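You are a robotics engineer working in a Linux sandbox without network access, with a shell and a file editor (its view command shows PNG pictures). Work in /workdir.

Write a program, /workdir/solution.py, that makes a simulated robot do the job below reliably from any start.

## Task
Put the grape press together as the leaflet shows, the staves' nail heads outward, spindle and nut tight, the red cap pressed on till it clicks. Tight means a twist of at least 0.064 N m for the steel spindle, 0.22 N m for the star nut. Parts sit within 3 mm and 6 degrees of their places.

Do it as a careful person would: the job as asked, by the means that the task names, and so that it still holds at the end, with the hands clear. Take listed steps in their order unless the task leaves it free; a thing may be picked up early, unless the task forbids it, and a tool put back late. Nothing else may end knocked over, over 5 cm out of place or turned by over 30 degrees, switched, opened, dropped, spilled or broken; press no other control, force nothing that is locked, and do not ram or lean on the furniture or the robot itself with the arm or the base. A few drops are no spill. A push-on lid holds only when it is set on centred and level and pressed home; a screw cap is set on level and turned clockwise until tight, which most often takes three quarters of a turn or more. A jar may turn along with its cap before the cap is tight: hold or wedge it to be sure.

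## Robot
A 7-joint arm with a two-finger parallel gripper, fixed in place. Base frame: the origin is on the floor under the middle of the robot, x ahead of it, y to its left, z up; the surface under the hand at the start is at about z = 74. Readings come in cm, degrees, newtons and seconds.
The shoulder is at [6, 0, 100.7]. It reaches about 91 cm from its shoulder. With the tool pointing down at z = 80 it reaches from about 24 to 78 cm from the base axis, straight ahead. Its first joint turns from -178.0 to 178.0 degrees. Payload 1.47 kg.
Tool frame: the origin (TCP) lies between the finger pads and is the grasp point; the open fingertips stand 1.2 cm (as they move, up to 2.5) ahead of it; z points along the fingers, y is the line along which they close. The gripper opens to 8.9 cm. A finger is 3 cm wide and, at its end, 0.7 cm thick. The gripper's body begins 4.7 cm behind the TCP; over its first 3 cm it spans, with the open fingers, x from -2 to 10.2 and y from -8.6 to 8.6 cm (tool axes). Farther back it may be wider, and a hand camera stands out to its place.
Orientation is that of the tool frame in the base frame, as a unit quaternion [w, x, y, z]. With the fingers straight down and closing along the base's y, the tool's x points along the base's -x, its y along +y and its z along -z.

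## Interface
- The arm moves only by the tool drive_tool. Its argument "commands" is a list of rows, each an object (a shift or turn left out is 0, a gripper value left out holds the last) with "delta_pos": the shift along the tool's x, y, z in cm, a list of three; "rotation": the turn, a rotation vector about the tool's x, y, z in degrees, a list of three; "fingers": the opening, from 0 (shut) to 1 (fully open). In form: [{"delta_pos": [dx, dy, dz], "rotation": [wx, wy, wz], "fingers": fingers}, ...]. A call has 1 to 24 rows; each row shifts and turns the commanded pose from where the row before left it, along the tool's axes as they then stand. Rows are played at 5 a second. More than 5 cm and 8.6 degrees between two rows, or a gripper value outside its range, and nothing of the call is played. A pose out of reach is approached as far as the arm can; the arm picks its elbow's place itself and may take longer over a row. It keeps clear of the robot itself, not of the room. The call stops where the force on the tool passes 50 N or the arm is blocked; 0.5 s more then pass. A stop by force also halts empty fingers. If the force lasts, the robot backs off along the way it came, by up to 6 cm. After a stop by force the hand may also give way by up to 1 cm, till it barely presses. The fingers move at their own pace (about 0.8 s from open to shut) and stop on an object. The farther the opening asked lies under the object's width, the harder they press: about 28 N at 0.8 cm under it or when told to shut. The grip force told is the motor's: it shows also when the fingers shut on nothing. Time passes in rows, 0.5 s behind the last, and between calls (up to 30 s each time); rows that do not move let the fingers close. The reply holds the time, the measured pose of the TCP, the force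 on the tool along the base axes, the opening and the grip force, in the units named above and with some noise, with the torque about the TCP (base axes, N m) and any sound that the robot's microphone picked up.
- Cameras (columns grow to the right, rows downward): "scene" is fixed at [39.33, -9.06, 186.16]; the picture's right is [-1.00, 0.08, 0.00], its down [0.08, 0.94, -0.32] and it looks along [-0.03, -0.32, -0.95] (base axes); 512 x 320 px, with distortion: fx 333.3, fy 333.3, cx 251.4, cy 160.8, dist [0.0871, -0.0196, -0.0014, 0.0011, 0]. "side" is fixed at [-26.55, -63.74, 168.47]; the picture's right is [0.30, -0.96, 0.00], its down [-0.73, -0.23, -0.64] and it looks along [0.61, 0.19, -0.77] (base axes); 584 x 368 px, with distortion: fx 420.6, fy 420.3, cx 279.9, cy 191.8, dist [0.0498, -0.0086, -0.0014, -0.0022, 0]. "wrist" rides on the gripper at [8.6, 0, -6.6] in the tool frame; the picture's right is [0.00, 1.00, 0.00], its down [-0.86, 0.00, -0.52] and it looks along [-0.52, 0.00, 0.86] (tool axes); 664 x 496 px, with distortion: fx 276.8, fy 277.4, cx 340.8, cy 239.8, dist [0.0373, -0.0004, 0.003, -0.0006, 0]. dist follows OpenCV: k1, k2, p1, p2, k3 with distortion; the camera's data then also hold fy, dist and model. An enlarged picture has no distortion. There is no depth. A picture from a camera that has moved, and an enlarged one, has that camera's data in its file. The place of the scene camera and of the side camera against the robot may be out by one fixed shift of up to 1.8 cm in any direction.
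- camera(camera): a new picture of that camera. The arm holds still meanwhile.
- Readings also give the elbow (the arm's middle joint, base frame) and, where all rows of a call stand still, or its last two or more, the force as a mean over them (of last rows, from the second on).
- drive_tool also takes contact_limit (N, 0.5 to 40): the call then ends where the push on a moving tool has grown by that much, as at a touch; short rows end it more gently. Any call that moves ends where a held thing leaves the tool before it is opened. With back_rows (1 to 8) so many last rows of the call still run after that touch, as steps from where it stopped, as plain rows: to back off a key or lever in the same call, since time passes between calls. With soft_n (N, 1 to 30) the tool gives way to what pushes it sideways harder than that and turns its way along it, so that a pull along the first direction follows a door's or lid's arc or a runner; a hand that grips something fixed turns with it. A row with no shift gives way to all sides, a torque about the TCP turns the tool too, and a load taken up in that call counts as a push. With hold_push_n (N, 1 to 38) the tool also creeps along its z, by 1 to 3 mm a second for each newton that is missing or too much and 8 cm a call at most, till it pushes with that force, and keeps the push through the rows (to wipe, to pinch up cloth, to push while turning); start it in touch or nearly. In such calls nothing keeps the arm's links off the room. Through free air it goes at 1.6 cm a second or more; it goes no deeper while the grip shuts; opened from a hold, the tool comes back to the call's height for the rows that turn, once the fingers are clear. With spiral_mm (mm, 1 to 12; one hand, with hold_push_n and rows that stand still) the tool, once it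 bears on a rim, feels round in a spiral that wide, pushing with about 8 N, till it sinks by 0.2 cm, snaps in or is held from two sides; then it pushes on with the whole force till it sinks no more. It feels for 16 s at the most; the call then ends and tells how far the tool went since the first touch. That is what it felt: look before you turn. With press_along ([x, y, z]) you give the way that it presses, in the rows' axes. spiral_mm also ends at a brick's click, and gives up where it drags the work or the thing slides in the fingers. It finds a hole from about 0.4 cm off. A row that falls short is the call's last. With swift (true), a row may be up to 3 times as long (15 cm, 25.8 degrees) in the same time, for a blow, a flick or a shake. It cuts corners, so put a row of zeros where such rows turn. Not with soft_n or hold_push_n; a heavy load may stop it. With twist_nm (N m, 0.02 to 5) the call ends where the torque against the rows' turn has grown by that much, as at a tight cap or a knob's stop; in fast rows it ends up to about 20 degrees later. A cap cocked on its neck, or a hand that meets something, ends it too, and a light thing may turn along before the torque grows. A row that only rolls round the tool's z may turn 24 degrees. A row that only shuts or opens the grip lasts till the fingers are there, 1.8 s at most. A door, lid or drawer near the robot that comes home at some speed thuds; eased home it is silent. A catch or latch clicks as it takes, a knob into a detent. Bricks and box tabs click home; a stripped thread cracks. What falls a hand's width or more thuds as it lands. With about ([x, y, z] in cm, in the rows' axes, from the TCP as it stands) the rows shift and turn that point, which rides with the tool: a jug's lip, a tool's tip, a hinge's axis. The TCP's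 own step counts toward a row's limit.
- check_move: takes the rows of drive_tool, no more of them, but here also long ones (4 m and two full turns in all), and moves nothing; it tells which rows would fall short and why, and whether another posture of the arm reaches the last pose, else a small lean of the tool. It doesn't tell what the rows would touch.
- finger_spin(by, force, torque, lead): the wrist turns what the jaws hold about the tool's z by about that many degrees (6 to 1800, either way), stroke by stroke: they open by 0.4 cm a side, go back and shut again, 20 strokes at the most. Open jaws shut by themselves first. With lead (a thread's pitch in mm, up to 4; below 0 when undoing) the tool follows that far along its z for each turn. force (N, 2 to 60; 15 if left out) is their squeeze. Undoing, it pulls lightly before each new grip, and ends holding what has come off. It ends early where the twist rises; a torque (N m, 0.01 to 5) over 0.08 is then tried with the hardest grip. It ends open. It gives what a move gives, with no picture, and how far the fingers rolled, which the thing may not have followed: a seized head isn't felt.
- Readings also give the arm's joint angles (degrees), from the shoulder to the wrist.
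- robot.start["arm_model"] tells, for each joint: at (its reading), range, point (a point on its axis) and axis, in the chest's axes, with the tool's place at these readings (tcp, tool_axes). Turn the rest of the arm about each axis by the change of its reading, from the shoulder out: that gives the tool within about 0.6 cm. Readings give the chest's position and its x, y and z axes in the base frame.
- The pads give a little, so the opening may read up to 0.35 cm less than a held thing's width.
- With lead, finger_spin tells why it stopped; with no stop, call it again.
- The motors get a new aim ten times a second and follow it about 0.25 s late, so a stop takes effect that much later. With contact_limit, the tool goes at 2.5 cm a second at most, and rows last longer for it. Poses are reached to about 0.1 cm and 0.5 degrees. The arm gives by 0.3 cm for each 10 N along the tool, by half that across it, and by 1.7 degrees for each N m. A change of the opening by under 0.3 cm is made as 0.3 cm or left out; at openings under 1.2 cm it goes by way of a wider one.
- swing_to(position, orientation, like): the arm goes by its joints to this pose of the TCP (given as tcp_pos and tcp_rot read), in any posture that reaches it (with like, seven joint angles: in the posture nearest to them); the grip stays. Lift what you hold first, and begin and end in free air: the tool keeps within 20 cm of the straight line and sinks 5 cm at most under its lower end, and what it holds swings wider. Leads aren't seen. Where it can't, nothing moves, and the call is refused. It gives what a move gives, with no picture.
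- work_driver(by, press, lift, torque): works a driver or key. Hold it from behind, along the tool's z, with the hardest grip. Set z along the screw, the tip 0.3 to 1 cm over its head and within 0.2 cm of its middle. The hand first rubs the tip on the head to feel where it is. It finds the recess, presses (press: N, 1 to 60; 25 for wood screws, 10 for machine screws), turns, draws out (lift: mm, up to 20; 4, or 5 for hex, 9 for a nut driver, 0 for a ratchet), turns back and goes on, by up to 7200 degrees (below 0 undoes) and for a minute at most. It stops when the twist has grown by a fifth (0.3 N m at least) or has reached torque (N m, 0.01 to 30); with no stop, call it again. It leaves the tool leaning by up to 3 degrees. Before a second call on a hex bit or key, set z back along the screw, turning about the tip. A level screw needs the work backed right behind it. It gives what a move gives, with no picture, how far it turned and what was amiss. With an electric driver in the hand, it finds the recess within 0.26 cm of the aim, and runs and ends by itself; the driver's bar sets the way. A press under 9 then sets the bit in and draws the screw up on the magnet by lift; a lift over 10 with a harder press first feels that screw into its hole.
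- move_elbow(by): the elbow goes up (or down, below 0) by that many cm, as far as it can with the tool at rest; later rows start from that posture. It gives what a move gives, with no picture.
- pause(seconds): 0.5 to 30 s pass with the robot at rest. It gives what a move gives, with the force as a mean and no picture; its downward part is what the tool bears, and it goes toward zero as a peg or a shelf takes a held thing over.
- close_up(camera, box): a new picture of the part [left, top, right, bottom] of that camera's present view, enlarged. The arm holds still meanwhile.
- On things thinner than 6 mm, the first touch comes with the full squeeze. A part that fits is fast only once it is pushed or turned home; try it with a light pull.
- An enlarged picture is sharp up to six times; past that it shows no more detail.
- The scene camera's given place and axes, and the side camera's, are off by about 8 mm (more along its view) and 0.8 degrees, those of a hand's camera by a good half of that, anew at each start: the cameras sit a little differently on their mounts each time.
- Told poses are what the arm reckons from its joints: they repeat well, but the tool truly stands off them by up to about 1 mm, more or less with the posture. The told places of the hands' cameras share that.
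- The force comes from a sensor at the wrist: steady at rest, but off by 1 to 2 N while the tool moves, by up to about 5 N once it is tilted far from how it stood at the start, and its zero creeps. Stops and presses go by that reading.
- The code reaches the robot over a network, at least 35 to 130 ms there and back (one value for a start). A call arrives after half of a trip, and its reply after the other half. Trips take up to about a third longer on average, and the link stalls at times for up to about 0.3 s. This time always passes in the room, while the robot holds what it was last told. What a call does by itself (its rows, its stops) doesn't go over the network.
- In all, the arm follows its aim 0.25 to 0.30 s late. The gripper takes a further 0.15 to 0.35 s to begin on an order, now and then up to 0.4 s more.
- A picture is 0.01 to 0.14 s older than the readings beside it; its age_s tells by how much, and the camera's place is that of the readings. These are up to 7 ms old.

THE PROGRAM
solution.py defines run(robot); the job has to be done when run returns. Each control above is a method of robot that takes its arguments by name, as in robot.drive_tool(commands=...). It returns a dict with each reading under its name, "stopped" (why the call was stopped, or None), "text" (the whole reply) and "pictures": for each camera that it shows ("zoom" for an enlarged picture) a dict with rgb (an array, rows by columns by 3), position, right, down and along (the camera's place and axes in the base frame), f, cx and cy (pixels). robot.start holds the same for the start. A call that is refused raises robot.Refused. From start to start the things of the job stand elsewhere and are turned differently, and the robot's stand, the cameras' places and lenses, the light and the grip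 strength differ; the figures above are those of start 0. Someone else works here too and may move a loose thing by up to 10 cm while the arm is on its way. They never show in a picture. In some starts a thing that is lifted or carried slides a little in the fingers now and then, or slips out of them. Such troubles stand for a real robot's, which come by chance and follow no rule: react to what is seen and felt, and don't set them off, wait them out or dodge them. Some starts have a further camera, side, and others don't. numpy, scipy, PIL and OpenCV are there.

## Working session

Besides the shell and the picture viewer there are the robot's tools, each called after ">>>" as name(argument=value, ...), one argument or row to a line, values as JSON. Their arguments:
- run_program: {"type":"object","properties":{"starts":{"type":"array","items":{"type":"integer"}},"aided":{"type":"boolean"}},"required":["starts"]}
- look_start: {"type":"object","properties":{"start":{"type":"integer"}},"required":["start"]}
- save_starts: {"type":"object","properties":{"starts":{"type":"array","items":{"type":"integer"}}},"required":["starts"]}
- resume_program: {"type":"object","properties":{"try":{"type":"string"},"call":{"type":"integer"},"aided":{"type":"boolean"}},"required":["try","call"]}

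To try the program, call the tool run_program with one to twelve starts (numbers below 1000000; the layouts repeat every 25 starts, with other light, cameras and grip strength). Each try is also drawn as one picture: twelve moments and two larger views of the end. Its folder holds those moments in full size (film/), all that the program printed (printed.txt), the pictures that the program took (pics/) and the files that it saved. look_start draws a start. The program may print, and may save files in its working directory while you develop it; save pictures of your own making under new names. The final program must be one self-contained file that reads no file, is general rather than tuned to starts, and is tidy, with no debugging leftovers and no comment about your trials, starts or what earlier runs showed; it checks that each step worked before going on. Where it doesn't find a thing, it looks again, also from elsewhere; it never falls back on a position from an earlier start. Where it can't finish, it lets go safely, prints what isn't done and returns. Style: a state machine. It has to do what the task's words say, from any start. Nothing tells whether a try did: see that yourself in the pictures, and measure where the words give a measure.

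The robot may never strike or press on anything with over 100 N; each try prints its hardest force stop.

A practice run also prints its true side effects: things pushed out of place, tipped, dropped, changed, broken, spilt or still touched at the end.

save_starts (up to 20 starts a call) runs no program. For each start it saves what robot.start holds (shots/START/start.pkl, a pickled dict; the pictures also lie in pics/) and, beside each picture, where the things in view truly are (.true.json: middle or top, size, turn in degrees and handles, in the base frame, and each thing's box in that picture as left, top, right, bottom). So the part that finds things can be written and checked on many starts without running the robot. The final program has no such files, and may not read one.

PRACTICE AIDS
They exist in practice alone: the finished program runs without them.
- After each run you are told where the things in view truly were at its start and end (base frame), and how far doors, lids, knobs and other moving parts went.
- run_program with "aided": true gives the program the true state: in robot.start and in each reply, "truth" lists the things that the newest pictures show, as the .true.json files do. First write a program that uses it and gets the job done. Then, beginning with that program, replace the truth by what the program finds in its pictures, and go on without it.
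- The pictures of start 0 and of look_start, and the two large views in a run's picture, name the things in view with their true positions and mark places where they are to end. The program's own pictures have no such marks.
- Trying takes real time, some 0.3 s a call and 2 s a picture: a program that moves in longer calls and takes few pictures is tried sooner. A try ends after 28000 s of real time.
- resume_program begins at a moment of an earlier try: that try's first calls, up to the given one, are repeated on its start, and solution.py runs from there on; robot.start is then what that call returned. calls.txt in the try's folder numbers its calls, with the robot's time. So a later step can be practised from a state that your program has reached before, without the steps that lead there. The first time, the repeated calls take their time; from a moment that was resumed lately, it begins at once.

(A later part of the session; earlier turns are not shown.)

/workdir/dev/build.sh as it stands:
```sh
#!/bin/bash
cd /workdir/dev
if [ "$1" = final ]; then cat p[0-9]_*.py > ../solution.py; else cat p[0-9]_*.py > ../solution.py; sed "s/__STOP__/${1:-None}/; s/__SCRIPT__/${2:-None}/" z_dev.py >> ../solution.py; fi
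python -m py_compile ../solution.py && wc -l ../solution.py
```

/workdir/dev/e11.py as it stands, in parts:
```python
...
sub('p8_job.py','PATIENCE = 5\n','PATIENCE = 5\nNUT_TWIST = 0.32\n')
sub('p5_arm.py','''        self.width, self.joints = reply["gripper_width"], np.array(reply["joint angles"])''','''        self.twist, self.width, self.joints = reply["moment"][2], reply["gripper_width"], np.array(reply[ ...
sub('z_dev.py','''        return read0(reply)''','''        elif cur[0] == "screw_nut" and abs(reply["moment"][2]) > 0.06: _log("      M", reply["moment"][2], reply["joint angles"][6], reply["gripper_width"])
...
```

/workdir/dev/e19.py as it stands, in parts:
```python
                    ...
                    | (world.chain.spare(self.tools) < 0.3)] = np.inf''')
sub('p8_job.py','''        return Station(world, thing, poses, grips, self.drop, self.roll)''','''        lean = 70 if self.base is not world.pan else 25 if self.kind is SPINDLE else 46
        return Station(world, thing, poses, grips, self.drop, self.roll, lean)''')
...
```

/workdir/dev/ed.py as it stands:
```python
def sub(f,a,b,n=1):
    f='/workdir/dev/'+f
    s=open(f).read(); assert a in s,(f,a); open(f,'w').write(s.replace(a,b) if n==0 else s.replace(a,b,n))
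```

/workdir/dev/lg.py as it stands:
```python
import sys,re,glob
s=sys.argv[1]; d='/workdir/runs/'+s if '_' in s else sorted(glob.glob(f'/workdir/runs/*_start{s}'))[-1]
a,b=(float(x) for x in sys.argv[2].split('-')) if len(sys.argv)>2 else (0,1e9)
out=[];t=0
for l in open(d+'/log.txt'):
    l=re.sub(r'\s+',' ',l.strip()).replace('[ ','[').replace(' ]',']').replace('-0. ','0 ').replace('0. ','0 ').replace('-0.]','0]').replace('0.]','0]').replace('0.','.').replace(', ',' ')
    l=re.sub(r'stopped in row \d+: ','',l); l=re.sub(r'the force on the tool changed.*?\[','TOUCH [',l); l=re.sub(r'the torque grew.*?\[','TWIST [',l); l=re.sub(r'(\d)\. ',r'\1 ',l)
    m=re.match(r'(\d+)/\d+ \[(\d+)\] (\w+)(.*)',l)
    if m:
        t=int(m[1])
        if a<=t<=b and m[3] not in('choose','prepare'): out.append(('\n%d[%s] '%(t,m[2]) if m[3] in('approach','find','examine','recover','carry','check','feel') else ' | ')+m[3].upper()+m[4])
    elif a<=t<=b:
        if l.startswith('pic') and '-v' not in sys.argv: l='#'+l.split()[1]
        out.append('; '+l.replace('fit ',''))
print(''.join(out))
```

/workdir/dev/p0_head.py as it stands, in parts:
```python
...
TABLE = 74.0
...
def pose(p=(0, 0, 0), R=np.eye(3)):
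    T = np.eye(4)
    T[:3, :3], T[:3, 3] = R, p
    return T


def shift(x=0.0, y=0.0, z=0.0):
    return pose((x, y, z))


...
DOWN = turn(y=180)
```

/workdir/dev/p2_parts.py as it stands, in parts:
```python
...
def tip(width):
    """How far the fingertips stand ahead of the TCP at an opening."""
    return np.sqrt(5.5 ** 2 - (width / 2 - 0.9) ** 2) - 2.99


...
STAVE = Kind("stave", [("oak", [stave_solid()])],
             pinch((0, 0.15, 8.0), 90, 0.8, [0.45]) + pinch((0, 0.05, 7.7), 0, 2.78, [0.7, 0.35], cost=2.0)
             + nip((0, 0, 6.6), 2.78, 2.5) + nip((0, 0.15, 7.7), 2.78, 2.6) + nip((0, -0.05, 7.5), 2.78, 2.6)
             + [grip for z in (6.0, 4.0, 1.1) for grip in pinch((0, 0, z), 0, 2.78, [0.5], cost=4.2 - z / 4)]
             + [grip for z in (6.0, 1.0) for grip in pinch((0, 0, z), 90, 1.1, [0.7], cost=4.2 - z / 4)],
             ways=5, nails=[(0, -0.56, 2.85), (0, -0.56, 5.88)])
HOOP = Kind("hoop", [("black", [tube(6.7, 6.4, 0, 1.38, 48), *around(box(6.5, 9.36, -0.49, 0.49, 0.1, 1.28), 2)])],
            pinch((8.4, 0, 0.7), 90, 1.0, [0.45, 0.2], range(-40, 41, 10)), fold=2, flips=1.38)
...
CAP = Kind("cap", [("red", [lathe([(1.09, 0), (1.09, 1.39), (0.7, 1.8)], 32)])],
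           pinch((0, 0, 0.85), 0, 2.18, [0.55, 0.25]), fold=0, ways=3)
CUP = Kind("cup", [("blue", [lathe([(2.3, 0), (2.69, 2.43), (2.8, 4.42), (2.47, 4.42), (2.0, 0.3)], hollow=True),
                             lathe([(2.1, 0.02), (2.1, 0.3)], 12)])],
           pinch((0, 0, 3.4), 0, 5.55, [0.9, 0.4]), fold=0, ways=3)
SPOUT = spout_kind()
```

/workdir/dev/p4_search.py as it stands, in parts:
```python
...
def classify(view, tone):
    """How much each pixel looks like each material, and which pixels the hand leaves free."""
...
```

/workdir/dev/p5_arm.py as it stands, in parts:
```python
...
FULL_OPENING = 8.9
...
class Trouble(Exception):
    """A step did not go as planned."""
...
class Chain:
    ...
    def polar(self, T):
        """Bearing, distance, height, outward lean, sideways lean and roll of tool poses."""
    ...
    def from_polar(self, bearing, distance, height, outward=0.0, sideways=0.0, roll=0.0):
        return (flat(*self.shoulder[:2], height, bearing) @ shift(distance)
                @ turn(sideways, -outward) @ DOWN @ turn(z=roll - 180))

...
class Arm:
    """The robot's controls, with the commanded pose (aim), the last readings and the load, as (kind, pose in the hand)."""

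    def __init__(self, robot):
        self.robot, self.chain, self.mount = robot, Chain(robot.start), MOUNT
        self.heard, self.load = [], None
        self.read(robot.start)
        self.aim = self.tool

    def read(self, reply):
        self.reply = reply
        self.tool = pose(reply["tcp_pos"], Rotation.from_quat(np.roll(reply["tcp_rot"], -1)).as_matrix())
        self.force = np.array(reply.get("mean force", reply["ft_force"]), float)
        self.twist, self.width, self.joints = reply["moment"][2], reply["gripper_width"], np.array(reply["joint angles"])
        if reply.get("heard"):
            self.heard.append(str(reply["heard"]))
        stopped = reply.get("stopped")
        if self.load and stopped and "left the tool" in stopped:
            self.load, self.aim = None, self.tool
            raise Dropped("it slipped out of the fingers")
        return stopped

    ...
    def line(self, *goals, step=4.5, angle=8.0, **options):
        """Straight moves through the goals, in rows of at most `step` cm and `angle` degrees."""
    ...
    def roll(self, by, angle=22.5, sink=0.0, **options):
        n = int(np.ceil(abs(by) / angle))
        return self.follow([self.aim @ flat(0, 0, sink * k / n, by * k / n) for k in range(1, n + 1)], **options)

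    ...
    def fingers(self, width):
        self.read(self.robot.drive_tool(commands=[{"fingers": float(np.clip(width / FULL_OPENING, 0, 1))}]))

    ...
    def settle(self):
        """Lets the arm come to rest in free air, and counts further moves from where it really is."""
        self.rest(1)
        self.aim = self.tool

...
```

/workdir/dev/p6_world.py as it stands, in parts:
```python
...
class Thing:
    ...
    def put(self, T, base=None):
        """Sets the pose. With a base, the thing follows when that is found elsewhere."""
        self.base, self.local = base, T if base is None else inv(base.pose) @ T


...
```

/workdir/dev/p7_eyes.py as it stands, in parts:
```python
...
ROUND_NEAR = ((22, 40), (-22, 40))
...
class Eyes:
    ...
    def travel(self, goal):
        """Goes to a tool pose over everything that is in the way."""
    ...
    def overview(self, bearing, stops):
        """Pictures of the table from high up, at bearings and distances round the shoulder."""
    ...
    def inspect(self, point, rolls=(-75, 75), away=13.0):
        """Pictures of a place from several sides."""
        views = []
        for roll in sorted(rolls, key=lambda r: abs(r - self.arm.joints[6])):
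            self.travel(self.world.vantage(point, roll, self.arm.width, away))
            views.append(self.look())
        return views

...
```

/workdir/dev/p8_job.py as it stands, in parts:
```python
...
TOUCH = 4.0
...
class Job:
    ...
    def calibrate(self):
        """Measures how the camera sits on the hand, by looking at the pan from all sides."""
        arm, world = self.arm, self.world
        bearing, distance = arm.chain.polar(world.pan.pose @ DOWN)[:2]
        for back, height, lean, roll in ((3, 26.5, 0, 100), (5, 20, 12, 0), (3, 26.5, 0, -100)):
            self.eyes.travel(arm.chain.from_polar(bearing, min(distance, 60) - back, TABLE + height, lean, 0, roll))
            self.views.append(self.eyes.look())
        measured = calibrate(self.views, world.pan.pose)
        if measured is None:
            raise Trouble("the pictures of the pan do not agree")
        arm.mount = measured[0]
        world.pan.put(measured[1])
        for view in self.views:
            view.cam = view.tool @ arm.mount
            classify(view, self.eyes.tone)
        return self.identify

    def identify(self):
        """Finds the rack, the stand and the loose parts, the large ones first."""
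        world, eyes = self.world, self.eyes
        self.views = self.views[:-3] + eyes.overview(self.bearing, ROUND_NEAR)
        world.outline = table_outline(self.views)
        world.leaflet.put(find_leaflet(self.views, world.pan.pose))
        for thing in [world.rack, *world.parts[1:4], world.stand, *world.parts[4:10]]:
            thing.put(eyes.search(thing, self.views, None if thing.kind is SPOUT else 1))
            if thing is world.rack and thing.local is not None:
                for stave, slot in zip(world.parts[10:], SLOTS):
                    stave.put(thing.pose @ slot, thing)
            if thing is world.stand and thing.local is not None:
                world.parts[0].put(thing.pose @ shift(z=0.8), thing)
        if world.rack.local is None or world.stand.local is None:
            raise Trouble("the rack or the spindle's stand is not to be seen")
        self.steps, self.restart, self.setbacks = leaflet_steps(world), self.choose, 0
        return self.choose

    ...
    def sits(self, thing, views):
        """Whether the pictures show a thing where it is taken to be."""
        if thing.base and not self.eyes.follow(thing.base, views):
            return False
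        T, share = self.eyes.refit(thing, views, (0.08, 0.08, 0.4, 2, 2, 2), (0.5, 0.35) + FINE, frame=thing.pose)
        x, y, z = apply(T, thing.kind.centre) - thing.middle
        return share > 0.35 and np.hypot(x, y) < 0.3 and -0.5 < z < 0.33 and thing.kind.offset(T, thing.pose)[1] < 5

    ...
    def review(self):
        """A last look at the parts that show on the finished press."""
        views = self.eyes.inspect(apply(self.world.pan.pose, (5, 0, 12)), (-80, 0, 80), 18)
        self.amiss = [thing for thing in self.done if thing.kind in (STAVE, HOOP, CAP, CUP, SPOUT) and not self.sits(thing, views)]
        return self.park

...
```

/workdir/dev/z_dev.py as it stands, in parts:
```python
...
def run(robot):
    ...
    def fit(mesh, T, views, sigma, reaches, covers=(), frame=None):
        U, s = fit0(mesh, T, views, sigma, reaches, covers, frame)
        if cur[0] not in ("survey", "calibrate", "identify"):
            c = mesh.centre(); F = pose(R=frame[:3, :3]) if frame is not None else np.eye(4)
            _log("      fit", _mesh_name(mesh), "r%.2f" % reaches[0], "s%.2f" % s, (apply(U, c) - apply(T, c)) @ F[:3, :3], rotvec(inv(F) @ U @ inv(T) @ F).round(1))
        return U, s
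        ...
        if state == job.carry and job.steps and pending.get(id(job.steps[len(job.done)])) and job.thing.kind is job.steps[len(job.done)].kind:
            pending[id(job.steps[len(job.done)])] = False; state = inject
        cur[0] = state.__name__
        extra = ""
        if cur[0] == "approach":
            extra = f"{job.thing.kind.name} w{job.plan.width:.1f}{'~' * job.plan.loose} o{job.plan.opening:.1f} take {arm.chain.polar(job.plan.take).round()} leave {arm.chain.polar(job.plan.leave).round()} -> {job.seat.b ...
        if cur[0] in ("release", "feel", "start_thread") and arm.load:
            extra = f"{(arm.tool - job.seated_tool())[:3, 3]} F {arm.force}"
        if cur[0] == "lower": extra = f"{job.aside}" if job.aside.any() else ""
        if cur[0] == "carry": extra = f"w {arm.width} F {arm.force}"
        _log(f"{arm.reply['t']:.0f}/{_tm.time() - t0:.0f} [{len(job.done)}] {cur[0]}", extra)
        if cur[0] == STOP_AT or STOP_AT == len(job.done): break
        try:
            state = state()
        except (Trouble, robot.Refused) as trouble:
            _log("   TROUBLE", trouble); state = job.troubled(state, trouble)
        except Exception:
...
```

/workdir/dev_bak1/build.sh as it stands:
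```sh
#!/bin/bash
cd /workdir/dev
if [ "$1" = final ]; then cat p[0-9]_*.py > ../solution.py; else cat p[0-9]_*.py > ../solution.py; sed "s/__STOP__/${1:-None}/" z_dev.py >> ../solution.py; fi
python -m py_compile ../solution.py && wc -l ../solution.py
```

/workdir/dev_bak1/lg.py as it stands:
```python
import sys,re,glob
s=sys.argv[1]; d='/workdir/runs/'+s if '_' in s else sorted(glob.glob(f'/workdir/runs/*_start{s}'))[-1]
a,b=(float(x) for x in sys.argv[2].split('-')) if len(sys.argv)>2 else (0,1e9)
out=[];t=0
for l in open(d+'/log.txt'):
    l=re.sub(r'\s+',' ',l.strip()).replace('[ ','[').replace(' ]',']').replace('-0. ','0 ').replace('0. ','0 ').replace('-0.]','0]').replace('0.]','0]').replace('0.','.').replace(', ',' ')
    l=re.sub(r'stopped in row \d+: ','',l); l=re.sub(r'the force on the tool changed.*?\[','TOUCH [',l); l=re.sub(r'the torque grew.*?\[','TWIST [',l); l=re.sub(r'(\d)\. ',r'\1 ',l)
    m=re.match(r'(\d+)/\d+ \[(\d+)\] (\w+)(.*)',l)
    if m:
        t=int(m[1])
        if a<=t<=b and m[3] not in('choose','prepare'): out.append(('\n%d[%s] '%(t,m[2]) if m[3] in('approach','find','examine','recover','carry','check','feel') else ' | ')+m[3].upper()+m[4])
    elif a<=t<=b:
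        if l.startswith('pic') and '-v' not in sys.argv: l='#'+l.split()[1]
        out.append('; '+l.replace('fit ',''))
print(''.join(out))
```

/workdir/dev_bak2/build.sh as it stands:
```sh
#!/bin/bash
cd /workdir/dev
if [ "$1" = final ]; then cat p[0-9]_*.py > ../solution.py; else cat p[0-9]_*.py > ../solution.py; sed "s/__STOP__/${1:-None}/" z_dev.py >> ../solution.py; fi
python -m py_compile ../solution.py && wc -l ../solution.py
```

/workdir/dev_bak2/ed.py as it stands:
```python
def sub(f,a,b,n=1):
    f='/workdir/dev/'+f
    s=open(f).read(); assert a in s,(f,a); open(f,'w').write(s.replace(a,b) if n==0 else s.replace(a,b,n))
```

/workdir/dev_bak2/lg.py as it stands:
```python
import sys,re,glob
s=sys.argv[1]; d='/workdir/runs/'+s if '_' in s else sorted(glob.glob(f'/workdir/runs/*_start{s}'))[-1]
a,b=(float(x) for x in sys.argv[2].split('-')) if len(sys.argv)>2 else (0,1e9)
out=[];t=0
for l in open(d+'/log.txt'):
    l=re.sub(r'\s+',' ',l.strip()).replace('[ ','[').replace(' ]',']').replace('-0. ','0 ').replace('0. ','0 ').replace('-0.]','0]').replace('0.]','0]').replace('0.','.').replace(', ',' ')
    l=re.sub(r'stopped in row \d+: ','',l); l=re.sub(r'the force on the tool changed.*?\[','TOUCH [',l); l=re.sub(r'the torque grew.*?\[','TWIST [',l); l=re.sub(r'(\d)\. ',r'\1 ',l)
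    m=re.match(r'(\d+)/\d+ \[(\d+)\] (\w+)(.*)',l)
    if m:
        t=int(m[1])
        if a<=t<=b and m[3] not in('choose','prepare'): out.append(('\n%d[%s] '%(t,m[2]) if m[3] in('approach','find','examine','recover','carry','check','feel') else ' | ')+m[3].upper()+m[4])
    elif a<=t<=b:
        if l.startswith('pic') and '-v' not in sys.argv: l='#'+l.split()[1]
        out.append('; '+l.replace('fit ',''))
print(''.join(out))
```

View /workdir/tmp/m.png

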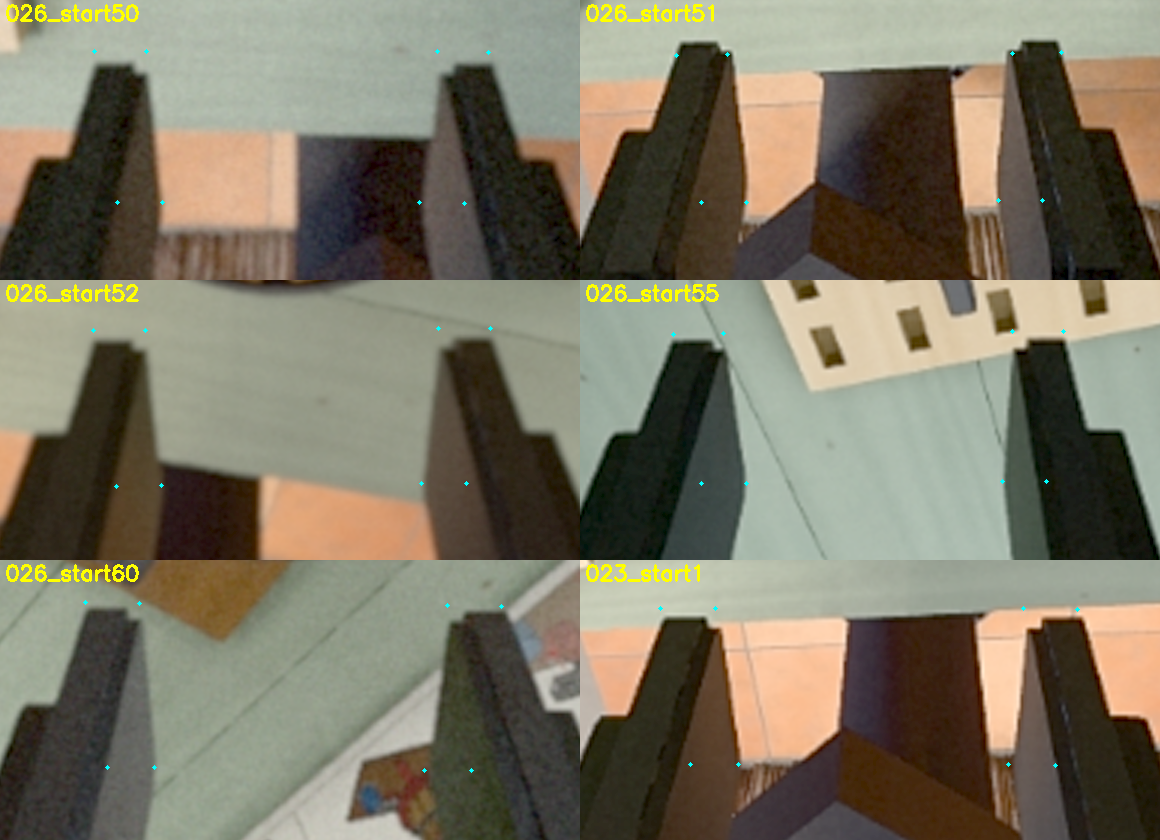

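```bash
cd /workdir/dev && python - <<'E'
from ed import sub
sub('p8_job.py','''        measured = calibrate(self.views, world.pan.pose)
        if measured is None:
            raise Trouble("the pictures of the pan do not agree")
        arm.mount = measured[0]
        world.pan.put(measured[1])
        for view in self.views:
            view.cam = view.tool @ arm.mount
            classify(view, self.eyes.tone)
        return self.identify
''','''        self.align()
        return self.gauge

    def align(self):
        measured = calibrate(self.views, self.world.pan.pose)
        if measured is None:
            raise Trouble("the pictures of the pan do not agree")
        self.arm.mount = measured[0]
        self.world.pan.put(measured[1])
        for view in self.views:
            view.cam = view.tool @ self.arm.mount

    def gauge(self):
        """Touches the pan's floor lightly with the shut fingers, to learn how high the hand truly stands."""
        arm = self.arm
        bearing, distance = arm.chain.polar(self.world.pan.pose @ DOWN)[:2]
        floor = arm.chain.from_polar(bearing, distance - np.clip(distance - 66, 0, 3), TABLE + 7.0 + tip(0), 0, 0, -90)
        arm.fingers(0)
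        self.eyes.travel(shift(z=3) @ floor)
        touched = arm.line(shift(z=0.8) @ floor, step=0.5, contact_limit=TOUCH) or arm.line(
            shift(z=-1.2) @ floor, step=0.17, contact_limit=TOUCH)
        arm.line(shift(z=-0.2) @ arm.aim)
        excess = arm.tool[2, 3] - floor[2, 3]
        if not touched or abs(excess) > 0.8:
            raise Trouble("the pan's floor is not felt where it is seen")
        arm.excess += excess
        arm.line(shift(z=4) @ floor, step=1.5)
        arm.settle()
        arm.fingers(FULL_OPENING)
        arm.line(arm.chain.from_polar(bearing, min(distance, 60) - 3, TABLE + 26.5, 0, 0, -90))
        for view in self.views:
            view.tool = shift(z=-excess) @ view.tool
        self.align()
        for view in self.views:
            classify(view, self.eyes.tone)
        return self.identify
''')
sub('p8_job.py','''        self.amiss = [thing for thing in self.done if thing.kind in (STAVE, HOOP, CAP, CUP, SPOUT) and not self.sits(thing, views)]
''','''        doubtful = [thing for thing in self.done if thing.kind in (STAVE, HOOP, CAP, CUP, SPOUT) and not self.sits(thing, views)]
        self.amiss = [thing for thing in doubtful if not self.sits(thing, self.eyes.inspect(thing.middle))]
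''')
sub('p5_arm.py','''    """The robot's controls, with the commanded pose (aim), the last readings and the load, as (kind, pose in the hand)."""
''','''    """The robot's controls, with the commanded pose (aim), the last readings and the load, as (kind, pose in the hand).

    `excess` is how much higher the readings put the tool than it truly stands.
    """
''')
sub('p5_arm.py','self.heard, self.load = [], None','self.heard, self.load, self.excess = [], None, 0.0')
sub('p5_arm.py','''        self.tool = pose(reply["tcp_pos"], Rotation.from_quat(np.roll(reply["tcp_rot"], -1)).as_matrix())
''','''        self.tool = shift(z=-self.excess) @ pose(reply["tcp_pos"], Rotation.from_quat(np.roll(reply["tcp_rot"], -1)).as_matrix())
''')
sub('z_dev.py','("survey", "calibrate", "identify")','("survey", "calibrate", "gauge", "identify")')
sub('z_dev.py','''        if cur[0] == "lower":''','''        if cur[0] == "identify": extra = f"excess {arm.excess:.2f}"; print(extra)
        if cur[0] == "lower":''')
E
cat p4_search.py | sed -n 1,277p
```

```text
# ---------------------------------------------------------------- finding things by colour and outline

MARKS = np.array([(9, 0, 8), (-9, 0, 8), (0, 9, 8), (0, -9, 8), (0, 0, 0)])
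WIDE = (0.7, 0.5, 0.35, 0.25, 0.15, 0.1)
FINE = (0.25, 0.15, 0.1, 0.07)


def ramp(x, a, b):
    return np.clip((x - a) / (b - a), 0, 1)


def log_colours(view):
    return np.log(cv2.GaussianBlur(view.rgb.astype(np.float32), (0, 0), 1.0) + 8)


def table_tone(views):
    """The table's colour under this light: the greenest large part of the pictures."""
    L = np.vstack([log_colours(view)[20:300:2, ::2].reshape(-1, 3) for view in views])
    green = L @ (-0.5, 1, -0.5)
    return np.median(L[green > np.percentile(green, 65)], 0).astype(np.float32)


def classify(view, tone):
    """How much each pixel looks like each material, and which pixels the hand leaves free."""
    r, g, b = np.moveaxis(log_colours(view) - tone, 2, 0)
    u, v, light = r - g, b - g, (r + g + b) / 3
    warm, cool = u - 0.1, v - 0.12
    green = ramp(u + v, 0.15, 0.07) * ramp(u, 0.2, 0.1) * ramp(u, -0.28, -0.16) * ramp(light, -1.3, -0.9)
    neutral = ramp(np.hypot(warm, cool), 0.26, 0.16) * ramp(u + v, 0.07, 0.15)
    wood = ramp(u, 0.08, 0.16) * ramp(u, 1.0, 0.75) * ramp(-cool - 0.55 * warm, 0.0, 0.1)
    dark = ramp(light, -0.45, -0.85) * ramp(np.hypot(warm, cool), 0.6, 0.4) * (1 - 0.6 * green)
    free = 1 - cv2.dilate(view.silhouette(view.hand, view.tool), np.ones((7, 7), np.uint8))
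    view.colours = {
        "table": green, "grey": neutral * ramp(light, -1.3, -0.9), "white": neutral * ramp(light, -0.15, 0.15),
        "paper": neutral * ramp(light, -0.45, -0.15), "wood": wood, "oak": wood * ramp(r - b, 0.55, 0.85),
        "red": np.maximum(ramp(warm, 0.06, 0.2) * ramp(-cool - 0.55 * warm, 0.03, -0.05), ramp(u, 0.8, 1.0)),
        "black": np.maximum(dark, neutral * ramp(light, -0.15, -0.45)),
        "blue": ramp(cool - warm, 0.2, 0.4) * ramp(v, 0.15, 0.3), "free": free.astype(np.float32)}
    return view


def plane_grid(middle, half, scale, z):
    steps = np.arange(-half, half + 1) / scale
    x, y = np.meshgrid(middle[0] + steps, middle[1] + steps)
    return np.dstack([x, y, np.full_like(x, z)])


def table_outline(views):
    """The corners of the green table top, as far as the pictures show it."""
    grid = plane_grid(np.mean([view.cam[:2, 3] for view in views], 0), 80, 1.0, TABLE)
    green = np.max([view.sample(view.colours["table"], uv) * view.inside(uv)
                    for view in views for uv in [view.project(grid)]], 0) > 0.6
    labels, count = ndimage.label(ndimage.binary_opening(green, iterations=2))
    if not count:
        return None
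    sizes = ndimage.sum(green, labels, range(1, count + 1))
    keep = np.isin(labels, 1 + np.nonzero(sizes > 0.1 * sizes.max())[0])
    return cv2.convexHull(grid[keep, :2].astype(np.float32))


def find_leaflet(views, pan):
    """The pose of the leaflet that stands behind the press, from the line where it meets the table."""
    x, y = np.meshgrid(np.arange(-50, 51) / 2, np.arange(-6, 7) / 2)
    paper = (np.abs(x) < 21.5) & (y > 0)
    kernel = (paper / paper.sum() - ~paper / (~paper).sum()).astype(np.float32)
    grid, best = plane_grid((0, 0), 110, 2.0, 0.3)[50:-50], (0.5, None)
    for yaw in range(-40, 41, 2):
        frame = pan @ flat(10, 22, 0, yaw)
        total, count = np.zeros((2, *grid.shape[:2]), np.float32)
        for view in views:
            uv = view.project(apply(frame, grid))
            seen = view.sample(view.colours["free"], uv) * view.inside(uv)
            total += seen * view.sample(view.colours["paper"] - view.colours["table"], uv)
            count += seen
        score = cv2.filter2D(total / np.maximum(count, 1), -1, kernel, borderType=cv2.BORDER_CONSTANT)
        if score.max() > best[0]:
            best = score.max(), frame @ shift(*grid.reshape(-1, 3)[score.argmax(), :2])
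    return best[1]


class Search:
    """Looks for one kind of thing in pictures by matching its silhouette to the pixels of its colour.

    Things in `known`, as (kind, pose), are blanked out; of the pan and the rack, only what shows that colour.
    """

    def __init__(self, kind, views, known=()):
        self.kind, self.views = kind, views
        self.scale = float(np.clip(28 / kind.radius, 1.5, 7))
        self.free = []
        for view in views:
            taken = np.zeros((view.h, view.w), np.uint8)
            for other, T in sorted(known, key=lambda entry: entry[0] in (PAN, RACK)):
                nearer = taken.copy()
                for _, mesh in other.skins[::-1]:
                    skin = view.silhouette(mesh, T) > nearer
                    nearer |= skin
                    if other not in (PAN, RACK) or view.colours[kind.colour][skin].sum() > 0.4 * skin.sum():
                        taken |= skin
            self.free.append(view.colours["free"] * (cv2.dilate(taken, np.ones((5, 5), np.uint8)) == 0))

    def seeds(self, height):
        """Middles of patches of the thing's colour on a level, strongest first."""
        found = []
        for view, free in zip(self.views, self.free):
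            small = cv2.resize(view.colours[self.kind.colour] * free, None, fx=0.25, fy=0.25,
                               interpolation=cv2.INTER_AREA)
            size = 0.1 * min(self.kind.radius, 12) * view.f[0] / (view.cam[2, 3] - height)
            blurred = cv2.GaussianBlur(small, (0, 0), max(size, 0.8))
            rows, cols = np.nonzero((blurred == ndimage.maximum_filter(blurred, 5)) & (blurred > 0.05))
            if len(rows):
                found += zip(blurred[rows, cols], view.on_level(np.c_[cols, rows] * 4 + 1.5, height))
        seeds = []
        for _, p in sorted(found, key=lambda f: -f[0]):
            if all(np.linalg.norm(p - q) > 0.5 * self.kind.radius + 0.5 for q in seeds):
                seeds.append(p)
        return seeds

    def best_views(self, middle):
        """The three pictures, with their free pixels, that show a place best."""
        patch = plane_grid(middle, 4, 4 / self.kind.radius, middle[2])

        def merit(pair):
            uv = pair[0].project(patch)
            shown = (pair[0].sample(pair[1], uv) * pair[0].inside(uv)).mean()
            return shown ** 2 / np.linalg.norm(pair[0].cam[:3, 3] - middle)

        return sorted(zip(self.views, self.free), key=merit)[-3:]

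    def match(self, poses, window):
        """For poses with a common middle: the score of each at its best level shift, and the shifted pose."""
        middle, scale = apply(poses[0], self.kind.centre), self.scale
        half, slack = int((1.5 * self.kind.radius + 1) * scale), int(window * scale)
        grid = plane_grid(middle, half + slack, scale, middle[2])
        band = cv2.getStructuringElement(cv2.MORPH_ELLIPSE, (11, 11))
        gain, seen = np.zeros((2, len(poses), 2 * slack + 1, 2 * slack + 1), np.float32)
        for view, free in self.best_views(middle):
            uv, eye = view.project(grid), view.cam[:3, 3]
            visible = view.sample(free, uv) * view.inside(uv)
            evidence = [view.sample(view.colours[colour], uv) * visible for colour, _ in self.kind.skins]
            for k, T in enumerate(poses):
                covered = np.zeros((2 * half + 1,) * 2, np.uint8)
                for (_, mesh), plane in zip(self.kind.skins[::-1], evidence[::-1]):
                    rays = apply(T, mesh.V) - eye
                    P = eye + rays * (middle[2] - eye[2]) / np.minimum(rays[:, 2:], -1)
                    mask = fill((P - middle)[:, :2] * scale + half, mesh, apply(inv(T), eye), covered.shape) > covered
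                    covered |= mask
                    ring = cv2.dilate(mask.astype(np.uint8), band) > covered
                    kernel = (mask / max(mask.sum(), 1) - ring / max(ring.sum(), 1)).astype(np.float32)
                    gain[k] += cv2.matchTemplate(plane, kernel, cv2.TM_CCORR)
                    seen[k] += cv2.matchTemplate(visible, np.maximum(kernel, 0), cv2.TM_CCORR)
        scores = gain / np.maximum(seen, 0.8 * len(self.kind.skins))
        found = []
        for T, score in zip(poses, scores):
            row, col = np.unravel_index(score.argmax(), score.shape)
            found.append((float(score.max()), shift((col - slack) / scale, (row - slack) / scale) @ T))
        return found

    def around(self, place, rests, window):
        """The best ways of lying near a place on a level, best first, as (score, pose)."""
        found = []
        for rest in rests:
            spins = [0] if self.kind.round and tilt_of(rest) % 179 < 1 else range(0, 360, 12)
            tried = sorted(self.match([flat(*place, a) @ rest for a in spins], window), key=lambda f: -f[0])
            for score, T in tried[:1] + [f for f in tried if self.kind.offset(f[1], tried[0][1])[1] > 60][:1]:
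                middle = apply(T, self.kind.centre)
                near = [shift(*middle) @ turn(z=a) @ shift(*-middle) @ T for a in ((-8, -4, 0, 4, 8) if spins != [0] else (0,))]
                found.append(max(self.match(near, 0.15 * self.kind.radius + 0.3), key=lambda f: f[0]))
        return sorted(found, key=lambda f: -f[0])

    def hull(self, place, half, cell, ground):
        """A block of cells about a place: near 1 where all pictures show the thing's colour, -1 under the ground points."""
        corner, size = np.array([place[0] - half, place[1] - half, TABLE - 3 * cell]), int(2 * half / cell) + 1
        ground = ground[(np.abs(ground - place)[:, :2] < half).all(1)]
        heights = np.full((size, size), TABLE)
        np.maximum.at(heights, tuple(np.int32((ground - corner)[:, :2] / cell).T), ground[:, 2])
        heights = ndimage.grey_erosion(ndimage.grey_closing(heights, 3), 3).reshape(-1, 1)
        layers = int((heights.max() - TABLE + 2 * self.kind.radius) / cell) + 4
        P = corner + cell * (np.moveaxis(np.indices((size, size, layers)), 0, -1).reshape(size * size, layers, 3) + 0.5)
        evidence = []
        for view, free in self.best_views(place):
            uv = view.project(P)
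            colour = cv2.dilate(view.colours[self.kind.colour], np.ones((3, 3), np.uint8))
            shown = colour * free + (0.5 + 0.3 * colour) * (1 - free)
            evidence.append(np.where(view.inside(uv), view.sample(shown, uv), 0.5))
        cells = np.where(P[..., 2] < heights - 0.3, -1, np.mean(evidence, 0) ** 2)
        return np.pad(cells.reshape(size, size, layers), 1), corner - cell

    def anyhow(self, place, window, ground, count):
        """Different poses at any slant near a place that keep best within the hull, found by trial and improvement."""
        kind, random = self.kind, np.random.default_rng(0)
        cell = (kind.radius + window) / 36
        hull, corner = self.hull(place, kind.radius + window, cell, ground)
        dots = kind.dots[random.permutation(len(kind.dots))[:100]] - kind.centre

        def score(spins, middles):
            cells = np.int32((dots @ spins.inv().as_matrix() + middles[:, None] - corner) / cell)
            return hull[tuple(np.moveaxis(cells.clip(0, np.array(hull.shape) - 1), -1, 0))].mean(1)

        odds = np.maximum(hull, 0).ravel() ** 4 + 1e-12
        starts = np.unravel_index(random.choice(hull.size, 6000, p=odds / odds.sum()), hull.shape)
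        spins = Rotation.from_quat(random.normal(size=(6000, 4)))
        middles = corner + cell * np.transpose(starts) - spins.apply(random.choice(dots, 6000))
        scores = score(spins, middles)
        for number, step in zip(np.geomspace(1200, 150, 120).astype(int), np.geomspace(0.3, 0.025, 120)):
            best = np.argsort(-scores)[:number]
            spins, middles, scores = spins[best], middles[best], scores[best]
            turned = Rotation.from_rotvec(random.normal(0, step, (number, 3))) * spins
            shifted = middles + random.normal(0, 0.4 * step * kind.radius, (number, 3))
            tried = score(turned, shifted)
            better = tried > scores
            spins = Rotation.from_quat(np.where(better[:, None], turned.as_quat(), spins.as_quat()))
            middles[better], scores[better] = shifted[better], tried[better]
        poses = [pose(middle, spin) @ shift(*-kind.centre) for middle, spin in zip(middles, spins.as_matrix())]
        return leaders(kind, zip(scores, poses), count)


def leaders(kind, rated, count):
    """Of (merit, pose) pairs, the best poses that differ clearly from each other."""
    poses = []
    for _, T in sorted(rated, key=lambda f: -f[0]):
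        if len(poses) < count and all(gap > 1.0 or angle > 20 for gap, angle, _ in (kind.offset(T, U) for U in poses)):
            poses.append(T)
    return poses


def fit_pose(mesh, T, views, sigma, reaches, covers=(), frame=None):
    """Refines a pose by the edges in the pictures. Covers, as (mesh, pose), may hide some of them.

    Sigma is in the axes of `frame`, or in the base axes about the thing's middle.
    Returns the pose and the share of its edges that the pictures bear out.
    """
    frame = shift(*apply(T, mesh.centre())) if frame is None else frame
    local = inv(frame) @ T
    eyes = [inv(view.cam) for view in views]
    hiding = [[(other, eye @ U) for other, U in [(view.hand, view.tool), *covers]] for view, eye in zip(views, eyes)]
    x, shares, _ = fit_edges(sigma, lambda y: [(view, mesh, eye @ frame @ nudge(y) @ local, hidden)
                                               for view, eye, hidden in zip(views, eyes, hiding)], reaches)
    return frame @ nudge(x) @ local, float(np.mean(sorted(shares)[len(shares) // 2:]))


def in_sight(P, view, covers):
    """Those of the points that lie in a picture and are not hidden."""
    P = P[view.inside(view.project(P))]
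    for other, U in [(view.hand, view.tool), *covers]:
        P = P[~other.hides(apply(inv(U), view.cam[:3, 3]), apply(inv(U), P))]
    return P


def colour_share(kind, T, view, covers=()):
    """How much of the thing's visible surface has its colour in a picture."""
    P = in_sight(apply(T, kind.dots[::len(kind.dots) // 400 + 1]), view, covers)
    return float(view.sample(view.colours[kind.colour], view.project(P)[None]).mean()) if len(P) > 5 else 0.0


def nail_score(kind, T, views, covers):
    """From -1 to 1: whether the pictures show nail heads where a thing in this pose turns them to the camera."""
    scores = []
    for view in views if kind.nails else ():
        for p in in_sight(apply(T, kind.nails), view, covers):
            if unit(p - view.cam[:3, 3]) @ T[:3, 1] > 0.3:
                head, wood = (view.sample(view.soft, view.project(p + circle(r, 8) @ T[:3, (0, 2)].T)[None])[0] for r in (0.1, 0.5))
                scores.append(2 * ramp(np.linalg.norm(np.median(head, 0) - np.median(wood, 0)), 12, 35) - 1)
    return sum(scores) / max(len(scores), 2)


def thread_score(kind, T, views, covers):
    """From -1 to 1: whether the spindle is darker where this pose has its long thread than at its other end."""
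    scores = []
    for view in views if kind is SPINDLE else ():
        ends = [in_sight(apply(T, [(0, 0, z) for z in np.arange(low, low + 3.5, 0.25)]), view, covers) for low in (1.5, 10.5)]
        if min(map(len, ends)) > 3 and abs(unit(ends[0][0] - view.cam[:3, 3]) @ T[:3, 2]) < 0.85:
            shank, thread = (view.sample(view.rgb, view.project(P)[None]).mean() + 1 for P in ends)
            scores.append(np.clip(4 * np.log(shank / thread), -1, 1))
    return sum(scores) / max(len(scores), 2)
```

```bash
cd /workdir/dev && python - <<'E'
from ed import sub
sub('p8_job.py','''        self.align()
        return self.gauge

''','''        self.align()
        return self.gauge if distance < 73 else self.identify

''')
sub('p8_job.py','np.clip(distance - 66, 0, 3)','np.clip(distance - 68, 0, 2.5)')
sub('p8_job.py','''        self.align()
        for view in self.views:
            classify(view, self.eyes.tone)
        return self.identify
''','''        self.align()
        return self.identify
''')
sub('p8_job.py','''        self.views = self.views[:-3] + eyes.overview(self.bearing, ROUND_NEAR)
''','''        self.views = [classify(view, eyes.tone) for view in self.views[:-3]] + eyes.overview(self.bearing, ROUND_NEAR)
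''')
E
./build.sh "'identify'"
```

```text
2236 ../solution.py
```

>>> run_program(
  starts=[51,60,79,82],
)

```text
start 51: the program ran to its end; ended at 51 s after 30 calls; force stops 0; side effects: none; picture: runs/028_start51/film.png
truly, at the start (base frame, cm): press pan middle [58.0, 45.8, 78.3], turned -50.0 degrees; oak stave middle [20.7, 54.4, 79.2], turned -27.0 degrees; oak stave middle [23.0, 58.8, 79.2], turned -27.0 degrees; oak stave middle [25.3, 63.2, 79.2], turned -27.0 degrees; oak stave middle [27.6, 67.7, 79.2], turned -27.0 degrees; oak stave middle [29.9, 72.1, 79.2], turned -27.0 degrees; oak stave middle [25.1, 52.1, 79.2], turned -27.0 degrees; oak stave middle [27.4, 56.5, 79.2], turned -27.0 degrees; oak stave middle [29.7, 60.9, 79.2], turned -27.0 degrees; oak stave middle [32.0, 65.4, 79.2], turned -27.0 degrees; oak stave middle [34.3, 69.8, 79.2], turned -27.0 degrees; drain grid middle [81.8, 34.7, 75.7], turned -44.0 degrees; iron hoop middle [35.6, 39.4, 74.7], turned -48.0 degrees; pressing board middle [69.9, 19.9, 78.0], turned -34.0 degrees; pressing board middle [88.3, 19.7, 78.0], turned 31.0 degrees; thrust plate middle [49.7, 31.0, 74.5], turned -53.0 degrees
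truly, at the end (base frame, cm): press pan middle [58.0, 45.8, 78.3], turned -50.0 degrees; oak stave middle [20.7, 54.4, 79.2], turned -27.0 degrees; oak stave middle [23.0, 58.8, 79.2], turned -27.0 degrees; oak stave middle [25.3, 63.2, 79.2], turned -27.0 degrees; oak stave middle [27.6, 67.7, 79.2], turned -27.0 degrees; oak stave middle [29.9, 72.1, 79.2], turned -27.0 degrees; oak stave middle [25.1, 52.1, 79.2], turned -27.0 degrees; oak stave middle [27.4, 56.5, 79.2], turned -27.0 degrees; oak stave middle [29.7, 60.9, 79.2], turned -27.0 degrees; oak stave middle [32.0, 65.4, 79.2], turned -27.0 degrees; oak stave middle [34.3, 69.8, 79.2], turned -27.0 degrees; drain grid middle [81.8, 34.7, 75.7], turned -44.0 degrees; iron hoop middle [35.6, 39.4, 74.7], turned -48.0 degrees; pressing board middle [69.9, 19.9, 78.0], turned -34.0 degrees; pressing board middle [88.3, 19.7, 78.0], turned 31.0 degrees; thrust plate middle [49.7, 31.0, 74.5], turned -53.0 degrees
excess 0.40
done 0 t 50.6 real 43

start 60: the program ran to its end; ended at 54 s after 31 calls; force stops 0; side effects: none; picture: runs/028_start60/film.png
truly, at the start (base frame, cm): press pan middle [45.1, 54.4, 78.3], turned -41.0 degrees; oak stave middle [13.8, 60.5, 79.2], turned -45.0 degrees; oak stave middle [17.3, 64.0, 79.2], turned -45.0 degrees; oak stave middle [20.9, 67.5, 79.2], turned -45.0 degrees; oak stave middle [24.4, 71.1, 79.2], turned -45.0 degrees; oak stave middle [27.9, 74.6, 79.2], turned -45.0 degrees; oak stave middle [17.3, 56.9, 79.2], turned -45.0 degrees; oak stave middle [20.9, 60.5, 79.2], turned -45.0 degrees; oak stave middle [24.4, 64.0, 79.2], turned -45.0 degrees; oak stave middle [27.9, 67.5, 79.2], turned -45.0 degrees; oak stave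 middle [31.5, 71.1, 79.2], turned -45.0 degrees; drain grid middle [65.1, 37.5, 75.7], turned -18.0 degrees; iron hoop middle [25.2, 42.9, 74.7], turned -41.0 degrees; pressing board middle [58.4, 25.3, 78.0], turned -176.0 degrees; pressing board middle [71.6, 14.3, 78.0], turned -140.0 degrees; thrust plate middle [40.9, 16.7, 74.5], turned -30.0 degrees
truly, at the end (base frame, cm): press pan middle [45.1, 54.4, 78.3], turned -41.0 degrees; oak stave middle [13.8, 60.5, 79.2], turned -45.0 degrees; oak stave middle [17.3, 64.0, 79.2], turned -45.0 degrees; oak stave middle [20.9, 67.5, 79.2], turned -45.0 degrees; oak stave middle [24.4, 71.1, 79.2], turned -45.0 degrees; oak stave middle [27.9, 74.6, 79.2], turned -45.0 degrees; oak stave middle [17.3, 56.9, 79.2], turned -45.0 degrees; oak stave middle [20.9, 60.5, 79.2], turned -45.0 degrees; oak stave middle [24.4, 64.0, 79.2], turned -45.0 degrees; oak stave middle [27.9, 67.5, 79.2], turned -45.0 degrees; oak stave middle [31.5, 71.1, 79.2], turned -45.0 degrees; drain grid middle [65.1, 37.5, 75.7], turned -18.0 degrees; iron hoop middle [25.2, 42.9, 74.7], turned -41.0 degrees; pressing board middle [58.4, 25.3, 78.0], turned -176.0 degrees; pressing board middle [71.6, 14.3, 78.0], turned -140.0 degrees; thrust plate middle [40.9, 16.7, 74.5], turned -30.0 degrees
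excess 0.00
done 0 t 54.0 real 44

start 79: the program ran to its end; ended at 53 s after 30 calls; force stops 0; side effects: none; picture: runs/028_start79/film.png
truly, at the start (base frame, cm): press pan middle [57.5, 6.4, 78.3], turned -94.0 degrees; oak stave middle [47.0, 41.0, 79.2], turned -80.0 degrees; oak stave middle [51.9, 41.9, 79.2], turned -80.0 degrees; oak stave middle [56.8, 42.8, 79.2], turned -80.0 degrees; oak stave middle [61.7, 43.7, 79.2], turned -80.0 degrees; oak stave middle [66.7, 44.6, 79.2], turned -80.0 degrees; oak stave middle [47.9, 36.1, 79.2], turned -80.0 degrees; oak stave middle [52.8, 37.0, 79.2], turned -80.0 degrees; oak stave middle [57.7, 37.9, 79.2], turned -80.0 degrees; oak stave middle [62.6, 38.8, 79.2], turned -80.0 degrees; oak stave middle [67.6, 39.7, 79.2], turned -80.0 degrees; drain grid middle [67.6, -23.6, 75.7], turned -87.0 degrees; iron hoop middle [38.2, 17.5, 74.7], turned -86.0 degrees; pressing board middle [54.7, -19.2, 78.0], turned -157.0 degrees; pressing board middle [56.0, -32.8, 78.0], turned -123.0 degrees; thrust plate middle [39.7, -1.6, 74.5], turned -75.0 degrees
truly, at the end (base frame, cm): press pan middle [57.5, 6.4, 78.3], turned -94.0 degrees; oak stave middle [47.0, 41.0, 79.2], turned -80.0 degrees; oak stave middle [51.9, 41.9, 79.2], turned -80.0 degrees; oak stave middle [56.8, 42.8, 79.2], turned -80.0 degrees; oak stave middle [61.7, 43.7, 79.2], turned -80.0 degrees; oak stave middle [66.7, 44.6, 79.2], turned -80.0 degrees; oak stave middle [47.9, 36.1, 79.2], turned -80.0 degrees; oak stave middle [52.8, 37.0, 79.2], turned -80.0 degrees; oak stave middle [57.7, 37.9, 79.2], turned -80.0 degrees; oak stave middle [62.6, 38.8, 79.2], turned -80.0 degrees; oak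 stave middle [67.6, 39.7, 79.2], turned -80.0 degrees; drain grid middle [67.6, -23.6, 75.7], turned -87.0 degrees; iron hoop middle [38.2, 17.5, 74.7], turned -86.0 degrees; pressing board middle [54.7, -19.2, 78.0], turned -157.0 degrees; pressing board middle [56.0, -32.8, 78.0], turned -123.0 degrees; thrust plate middle [39.7, -1.6, 74.5], turned -75.0 degrees
excess -0.05
done 0 t 52.5 real 46

start 82: the program ran to its end; ended at 60 s after 33 calls; force stops 0; side effects: none; picture: runs/028_start82/film.png
truly, at the start (base frame, cm): press pan middle [60.2, -6.5, 78.3], turned -97.0 degrees; oak stave middle [40.3, 24.1, 79.2], turned -86.0 degrees; oak stave middle [45.3, 24.5, 79.2], turned -86.0 degrees; oak stave middle [50.3, 24.9, 79.2], turned -86.0 degrees; oak stave middle [55.3, 25.3, 79.2], turned -86.0 degrees; oak stave middle [60.3, 25.6, 79.2], turned -86.0 degrees; oak stave middle [40.7, 19.1, 79.2], turned -86.0 degrees; oak stave middle [45.7, 19.5, 79.2], turned -86.0 degrees; oak stave middle [50.7, 19.9, 79.2], turned -86.0 degrees; oak stave middle [55.7, 20.3, 79.2], turned -86.0 degrees; oak stave middle [60.7, 20.6, 79.2], turned -86.0 degrees; drain grid middle [59.9, -44.5, 75.7], turned 65.0 degrees; iron hoop middle [35.1, -3.5, 74.7], turned 1.0 degrees; pressing board middle [30.1, -38.2, 78.0], turned 40.0 degrees; pressing board middle [68.7, -31.4, 78.0], turned 23.0 degrees; thrust plate middle [36.1, -16.5, 74.5], turned 2.0 degrees
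truly, at the end (base frame, cm): press pan middle [60.2, -6.5, 78.3], turned -97.0 degrees; oak stave middle [40.3, 24.1, 79.2], turned -86.0 degrees; oak stave middle [45.3, 24.5, 79.2], turned -86.0 degrees; oak stave middle [50.3, 24.9, 79.2], turned -86.0 degrees; oak stave middle [55.3, 25.3, 79.2], turned -86.0 degrees; oak stave middle [60.3, 25.6, 79.2], turned -86.0 degrees; oak stave middle [40.7, 19.1, 79.2], turned -86.0 degrees; oak stave middle [45.7, 19.5, 79.2], turned -86.0 degrees; oak stave middle [50.7, 19.9, 79.2], turned -86.0 degrees; oak stave middle [55.7, 20.3, 79.2], turned -86.0 degrees; oak stave middle [60.7, 20.6, 79.2], turned -86.0 degrees; drain grid middle [59.9, -44.5, 75.7], turned 65.0 degrees; iron hoop middle [35.1, -3.5, 74.7], turned 1.0 degrees; pressing board middle [30.1, -38.2, 78.0], turned 40.0 degrees; pressing board middle [68.7, -31.4, 78.0], turned 23.0 degrees; thrust plate middle [36.1, -16.5, 74.5], turned 2.0 degrees
excess -0.03
done 0 t 60.2 real 49
```

```bash
cd /workdir/dev && for r in ../runs/02[2-6]_*; do b=$(basename $r); [ -f $r/log.txt ] && awk -v b=$b '/\] approach/{a=$0} /\] carry/{c=$1} /left the tool|no longer between/{split(a,x," "); print b, c, x[4], x[5], x[6], $0}' $r/log.txt | cut -c1-60,140-230; done; ls ../runs | sed 's/_.*//' | sort | uniq -c | tail -8; python lg.py 026_start50 | grep -A5 "left the tool" | cut -c1-500
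```

```text
023_start0 334/466 stave w0.8 o2.4       stop stopped in row 60.61 -24.94  93.18] F [0.4, 0.2, 0.1] M [-0.02, 0.07, 0.0] w 0.0
023_start10 304/418 spindle w1.2 o2.8       stop stopped in   [38.55 52.75 97.89] F [0.1, 0.1, -0.7] M [-0.02, 0.0, -0.03] w 0.11
023_start10 304/418 spindle w1.2 o2.8       stop stopped in   [38.59 52.84 99.54] F [0.5, -0.1, -0.7] M [0.01, 0.04, -0.02] w 0.17
023_start10 304/418 spindle w1.2 o2.8       stop stopped in   [38.83 52.98 98.89] F [0.5, 0.0, -0.4] M [0.0, 0.06, -0.01] w 0.17
023_start11 255/351 drain grid w2.2       stop stopped in ro[74.46 20.44 80.62] F [-0.3, 0.1, -0.4] M [0.0, -0.07, -0.01] w 1.15
023_start7 745/922 star nut w5.4       stop stopped in row 3.74 -1.65 97.45] F [-0.1, 0.1, -0.5] M [-0.02, -0.01, 0.0] w 4.45
023_start9 143/286 spindle w1.2 o2.8       stop stopped in r [ 35.84  51.18 101.01] F [0.7, 0.5, -0.3] M [-0.07, 0.09, 0.0] w 0.07
024_start7 108/155 spout w2.5 o4.1       stop stopped in row39.43 10.34 85.55] F [0.1, 0.3, -0.1] M [-0.07, 0.02, 0.0] w 1.52
025_start36 1488/1946 thrust plate w5.5       stop stopped ine  [50.8  23.07 89.43] F [-0.6, 1.0, -0.3] M [-0.18, -0.08, 0.0] w 4.53
026_start50 271/346 stave w0.8 o2.4       stop stopped in ro[ 57.56 -19.56  95.93] F [-0.2, 0.0, 0.4] M [-0.01, -0.03, -0.01] w 0.0
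      8 021
      3 022
     11 023
      6 024
      6 025
      6 026
      1 027
      4 028
271[2] CARRY w .8 F [0 .3 -.1]; stop the held thing left the tool; the commanded pose is now the measured one [57.56 -19.56 95.93] F [-.2 .0 .4] M [-.01 -.03 -.01] w .0; TROUBLE it slipped out of the fingers | TRACE_DROP; #16; #17; rack+ r.25 s.67 [-.06 -.05 0] [0 0 0]; stave r.50 s.36 [-.06 .06 0] [-.7 -.7 .3]; colour .60
284[2] EXAMINE; #18; #19; #20; out stave 1.19 [57.1 -18.3 8.3] [0 0 -1.] 1.10 [57.1 -18.3 79.3] [.01 .01 1.]
299[2] APPROACH stave w.8 o2.4 take [-20 54 86 0 0 -56.] leave [-40 69 91 0 0 94.] -> pan; #21; stave r.25 s.89 [-.05 -.05 0] [.4 0 .3] | GRASP
325[2] CARRY w .8 F [-.1 .1 -.4]; #22; stave r.25 s.85 [-.03 .01 .01] [-.1 -.4 .1]; pan+ r.25 s.70 [-.03 .01 0] [0 0 -.2] | LOWER | RELEASE [.02 .04 .87] F [-.1 -.2 -.2]
342[2] CHECK; #23; pan+ r.25 s.71 [-.01 0 .01] [0 0 0]; stave r.50 s.84 [-.01 .01 0] [-.1 -.1 -.4]
345[3] APPROACH stave w.8 o2.4 take [-15 56 85 5 9 -60] leave [-37 68 91 5 -9 61.] -> pan; #24; rack+ r.25 s.87 [.02 .04 -.05] [0 0 0]; stave r.25 s.87 [.03 0 0] [0 .2 .1]; colour .57 | GRASP
```

```bash
cd /workdir/dev && ./build.sh None "[-1,2,-3,-4,-5,-6]" && cat ev.py
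```

```text
2236 ../solution.py
import sys,re,glob
run=sys.argv[1]; only=sys.argv[2:]
for d in sorted(glob.glob(f'/workdir/runs/{run}_start*'),key=lambda d:int(d.split('start')[1])):
    s=d.split('start')[1]
    if only and s not in only: continue
    out=[];k=None;t=0
    for l in open(d+'/log.txt'):
        m=re.match(r'(\d+)/\d+ \[(\d+)\] (\w+) ?(.*)',l)
        if m:
            t=m[1]
            if m[2]!=k: k=m[2]; out.append('|')
            if m[3]=='approach':
                n=m[4].split(' w')[0].split()[-1][:4]; to=m[4].split('-> ')[1]; out.append(n+('~' if '~' in m[4] else '')+('' if to=='pan' else '>'+to.replace('table','')))
            elif m[3] in('find','examine','feel','resume'): out.append({'find':'F','examine':'E','feel':'f','resume':'R'}[m[3]])
        elif 'TROUBLE' in l: out.append('DROP@'+t if 'injected' in l else f'!{t}:'+l.strip()[8:].replace('the ','')[:45]+'!')
        elif 'GAVE UP' in l or 'Error' in l: out.append('**'+l.strip()+'**')
    print(s,re.sub(r'(\| stav )+(?=\|)',lambda m:'| %d*st '%(len(m[0])//7),' '.join(out)),f'[{k}] {t}s')
```

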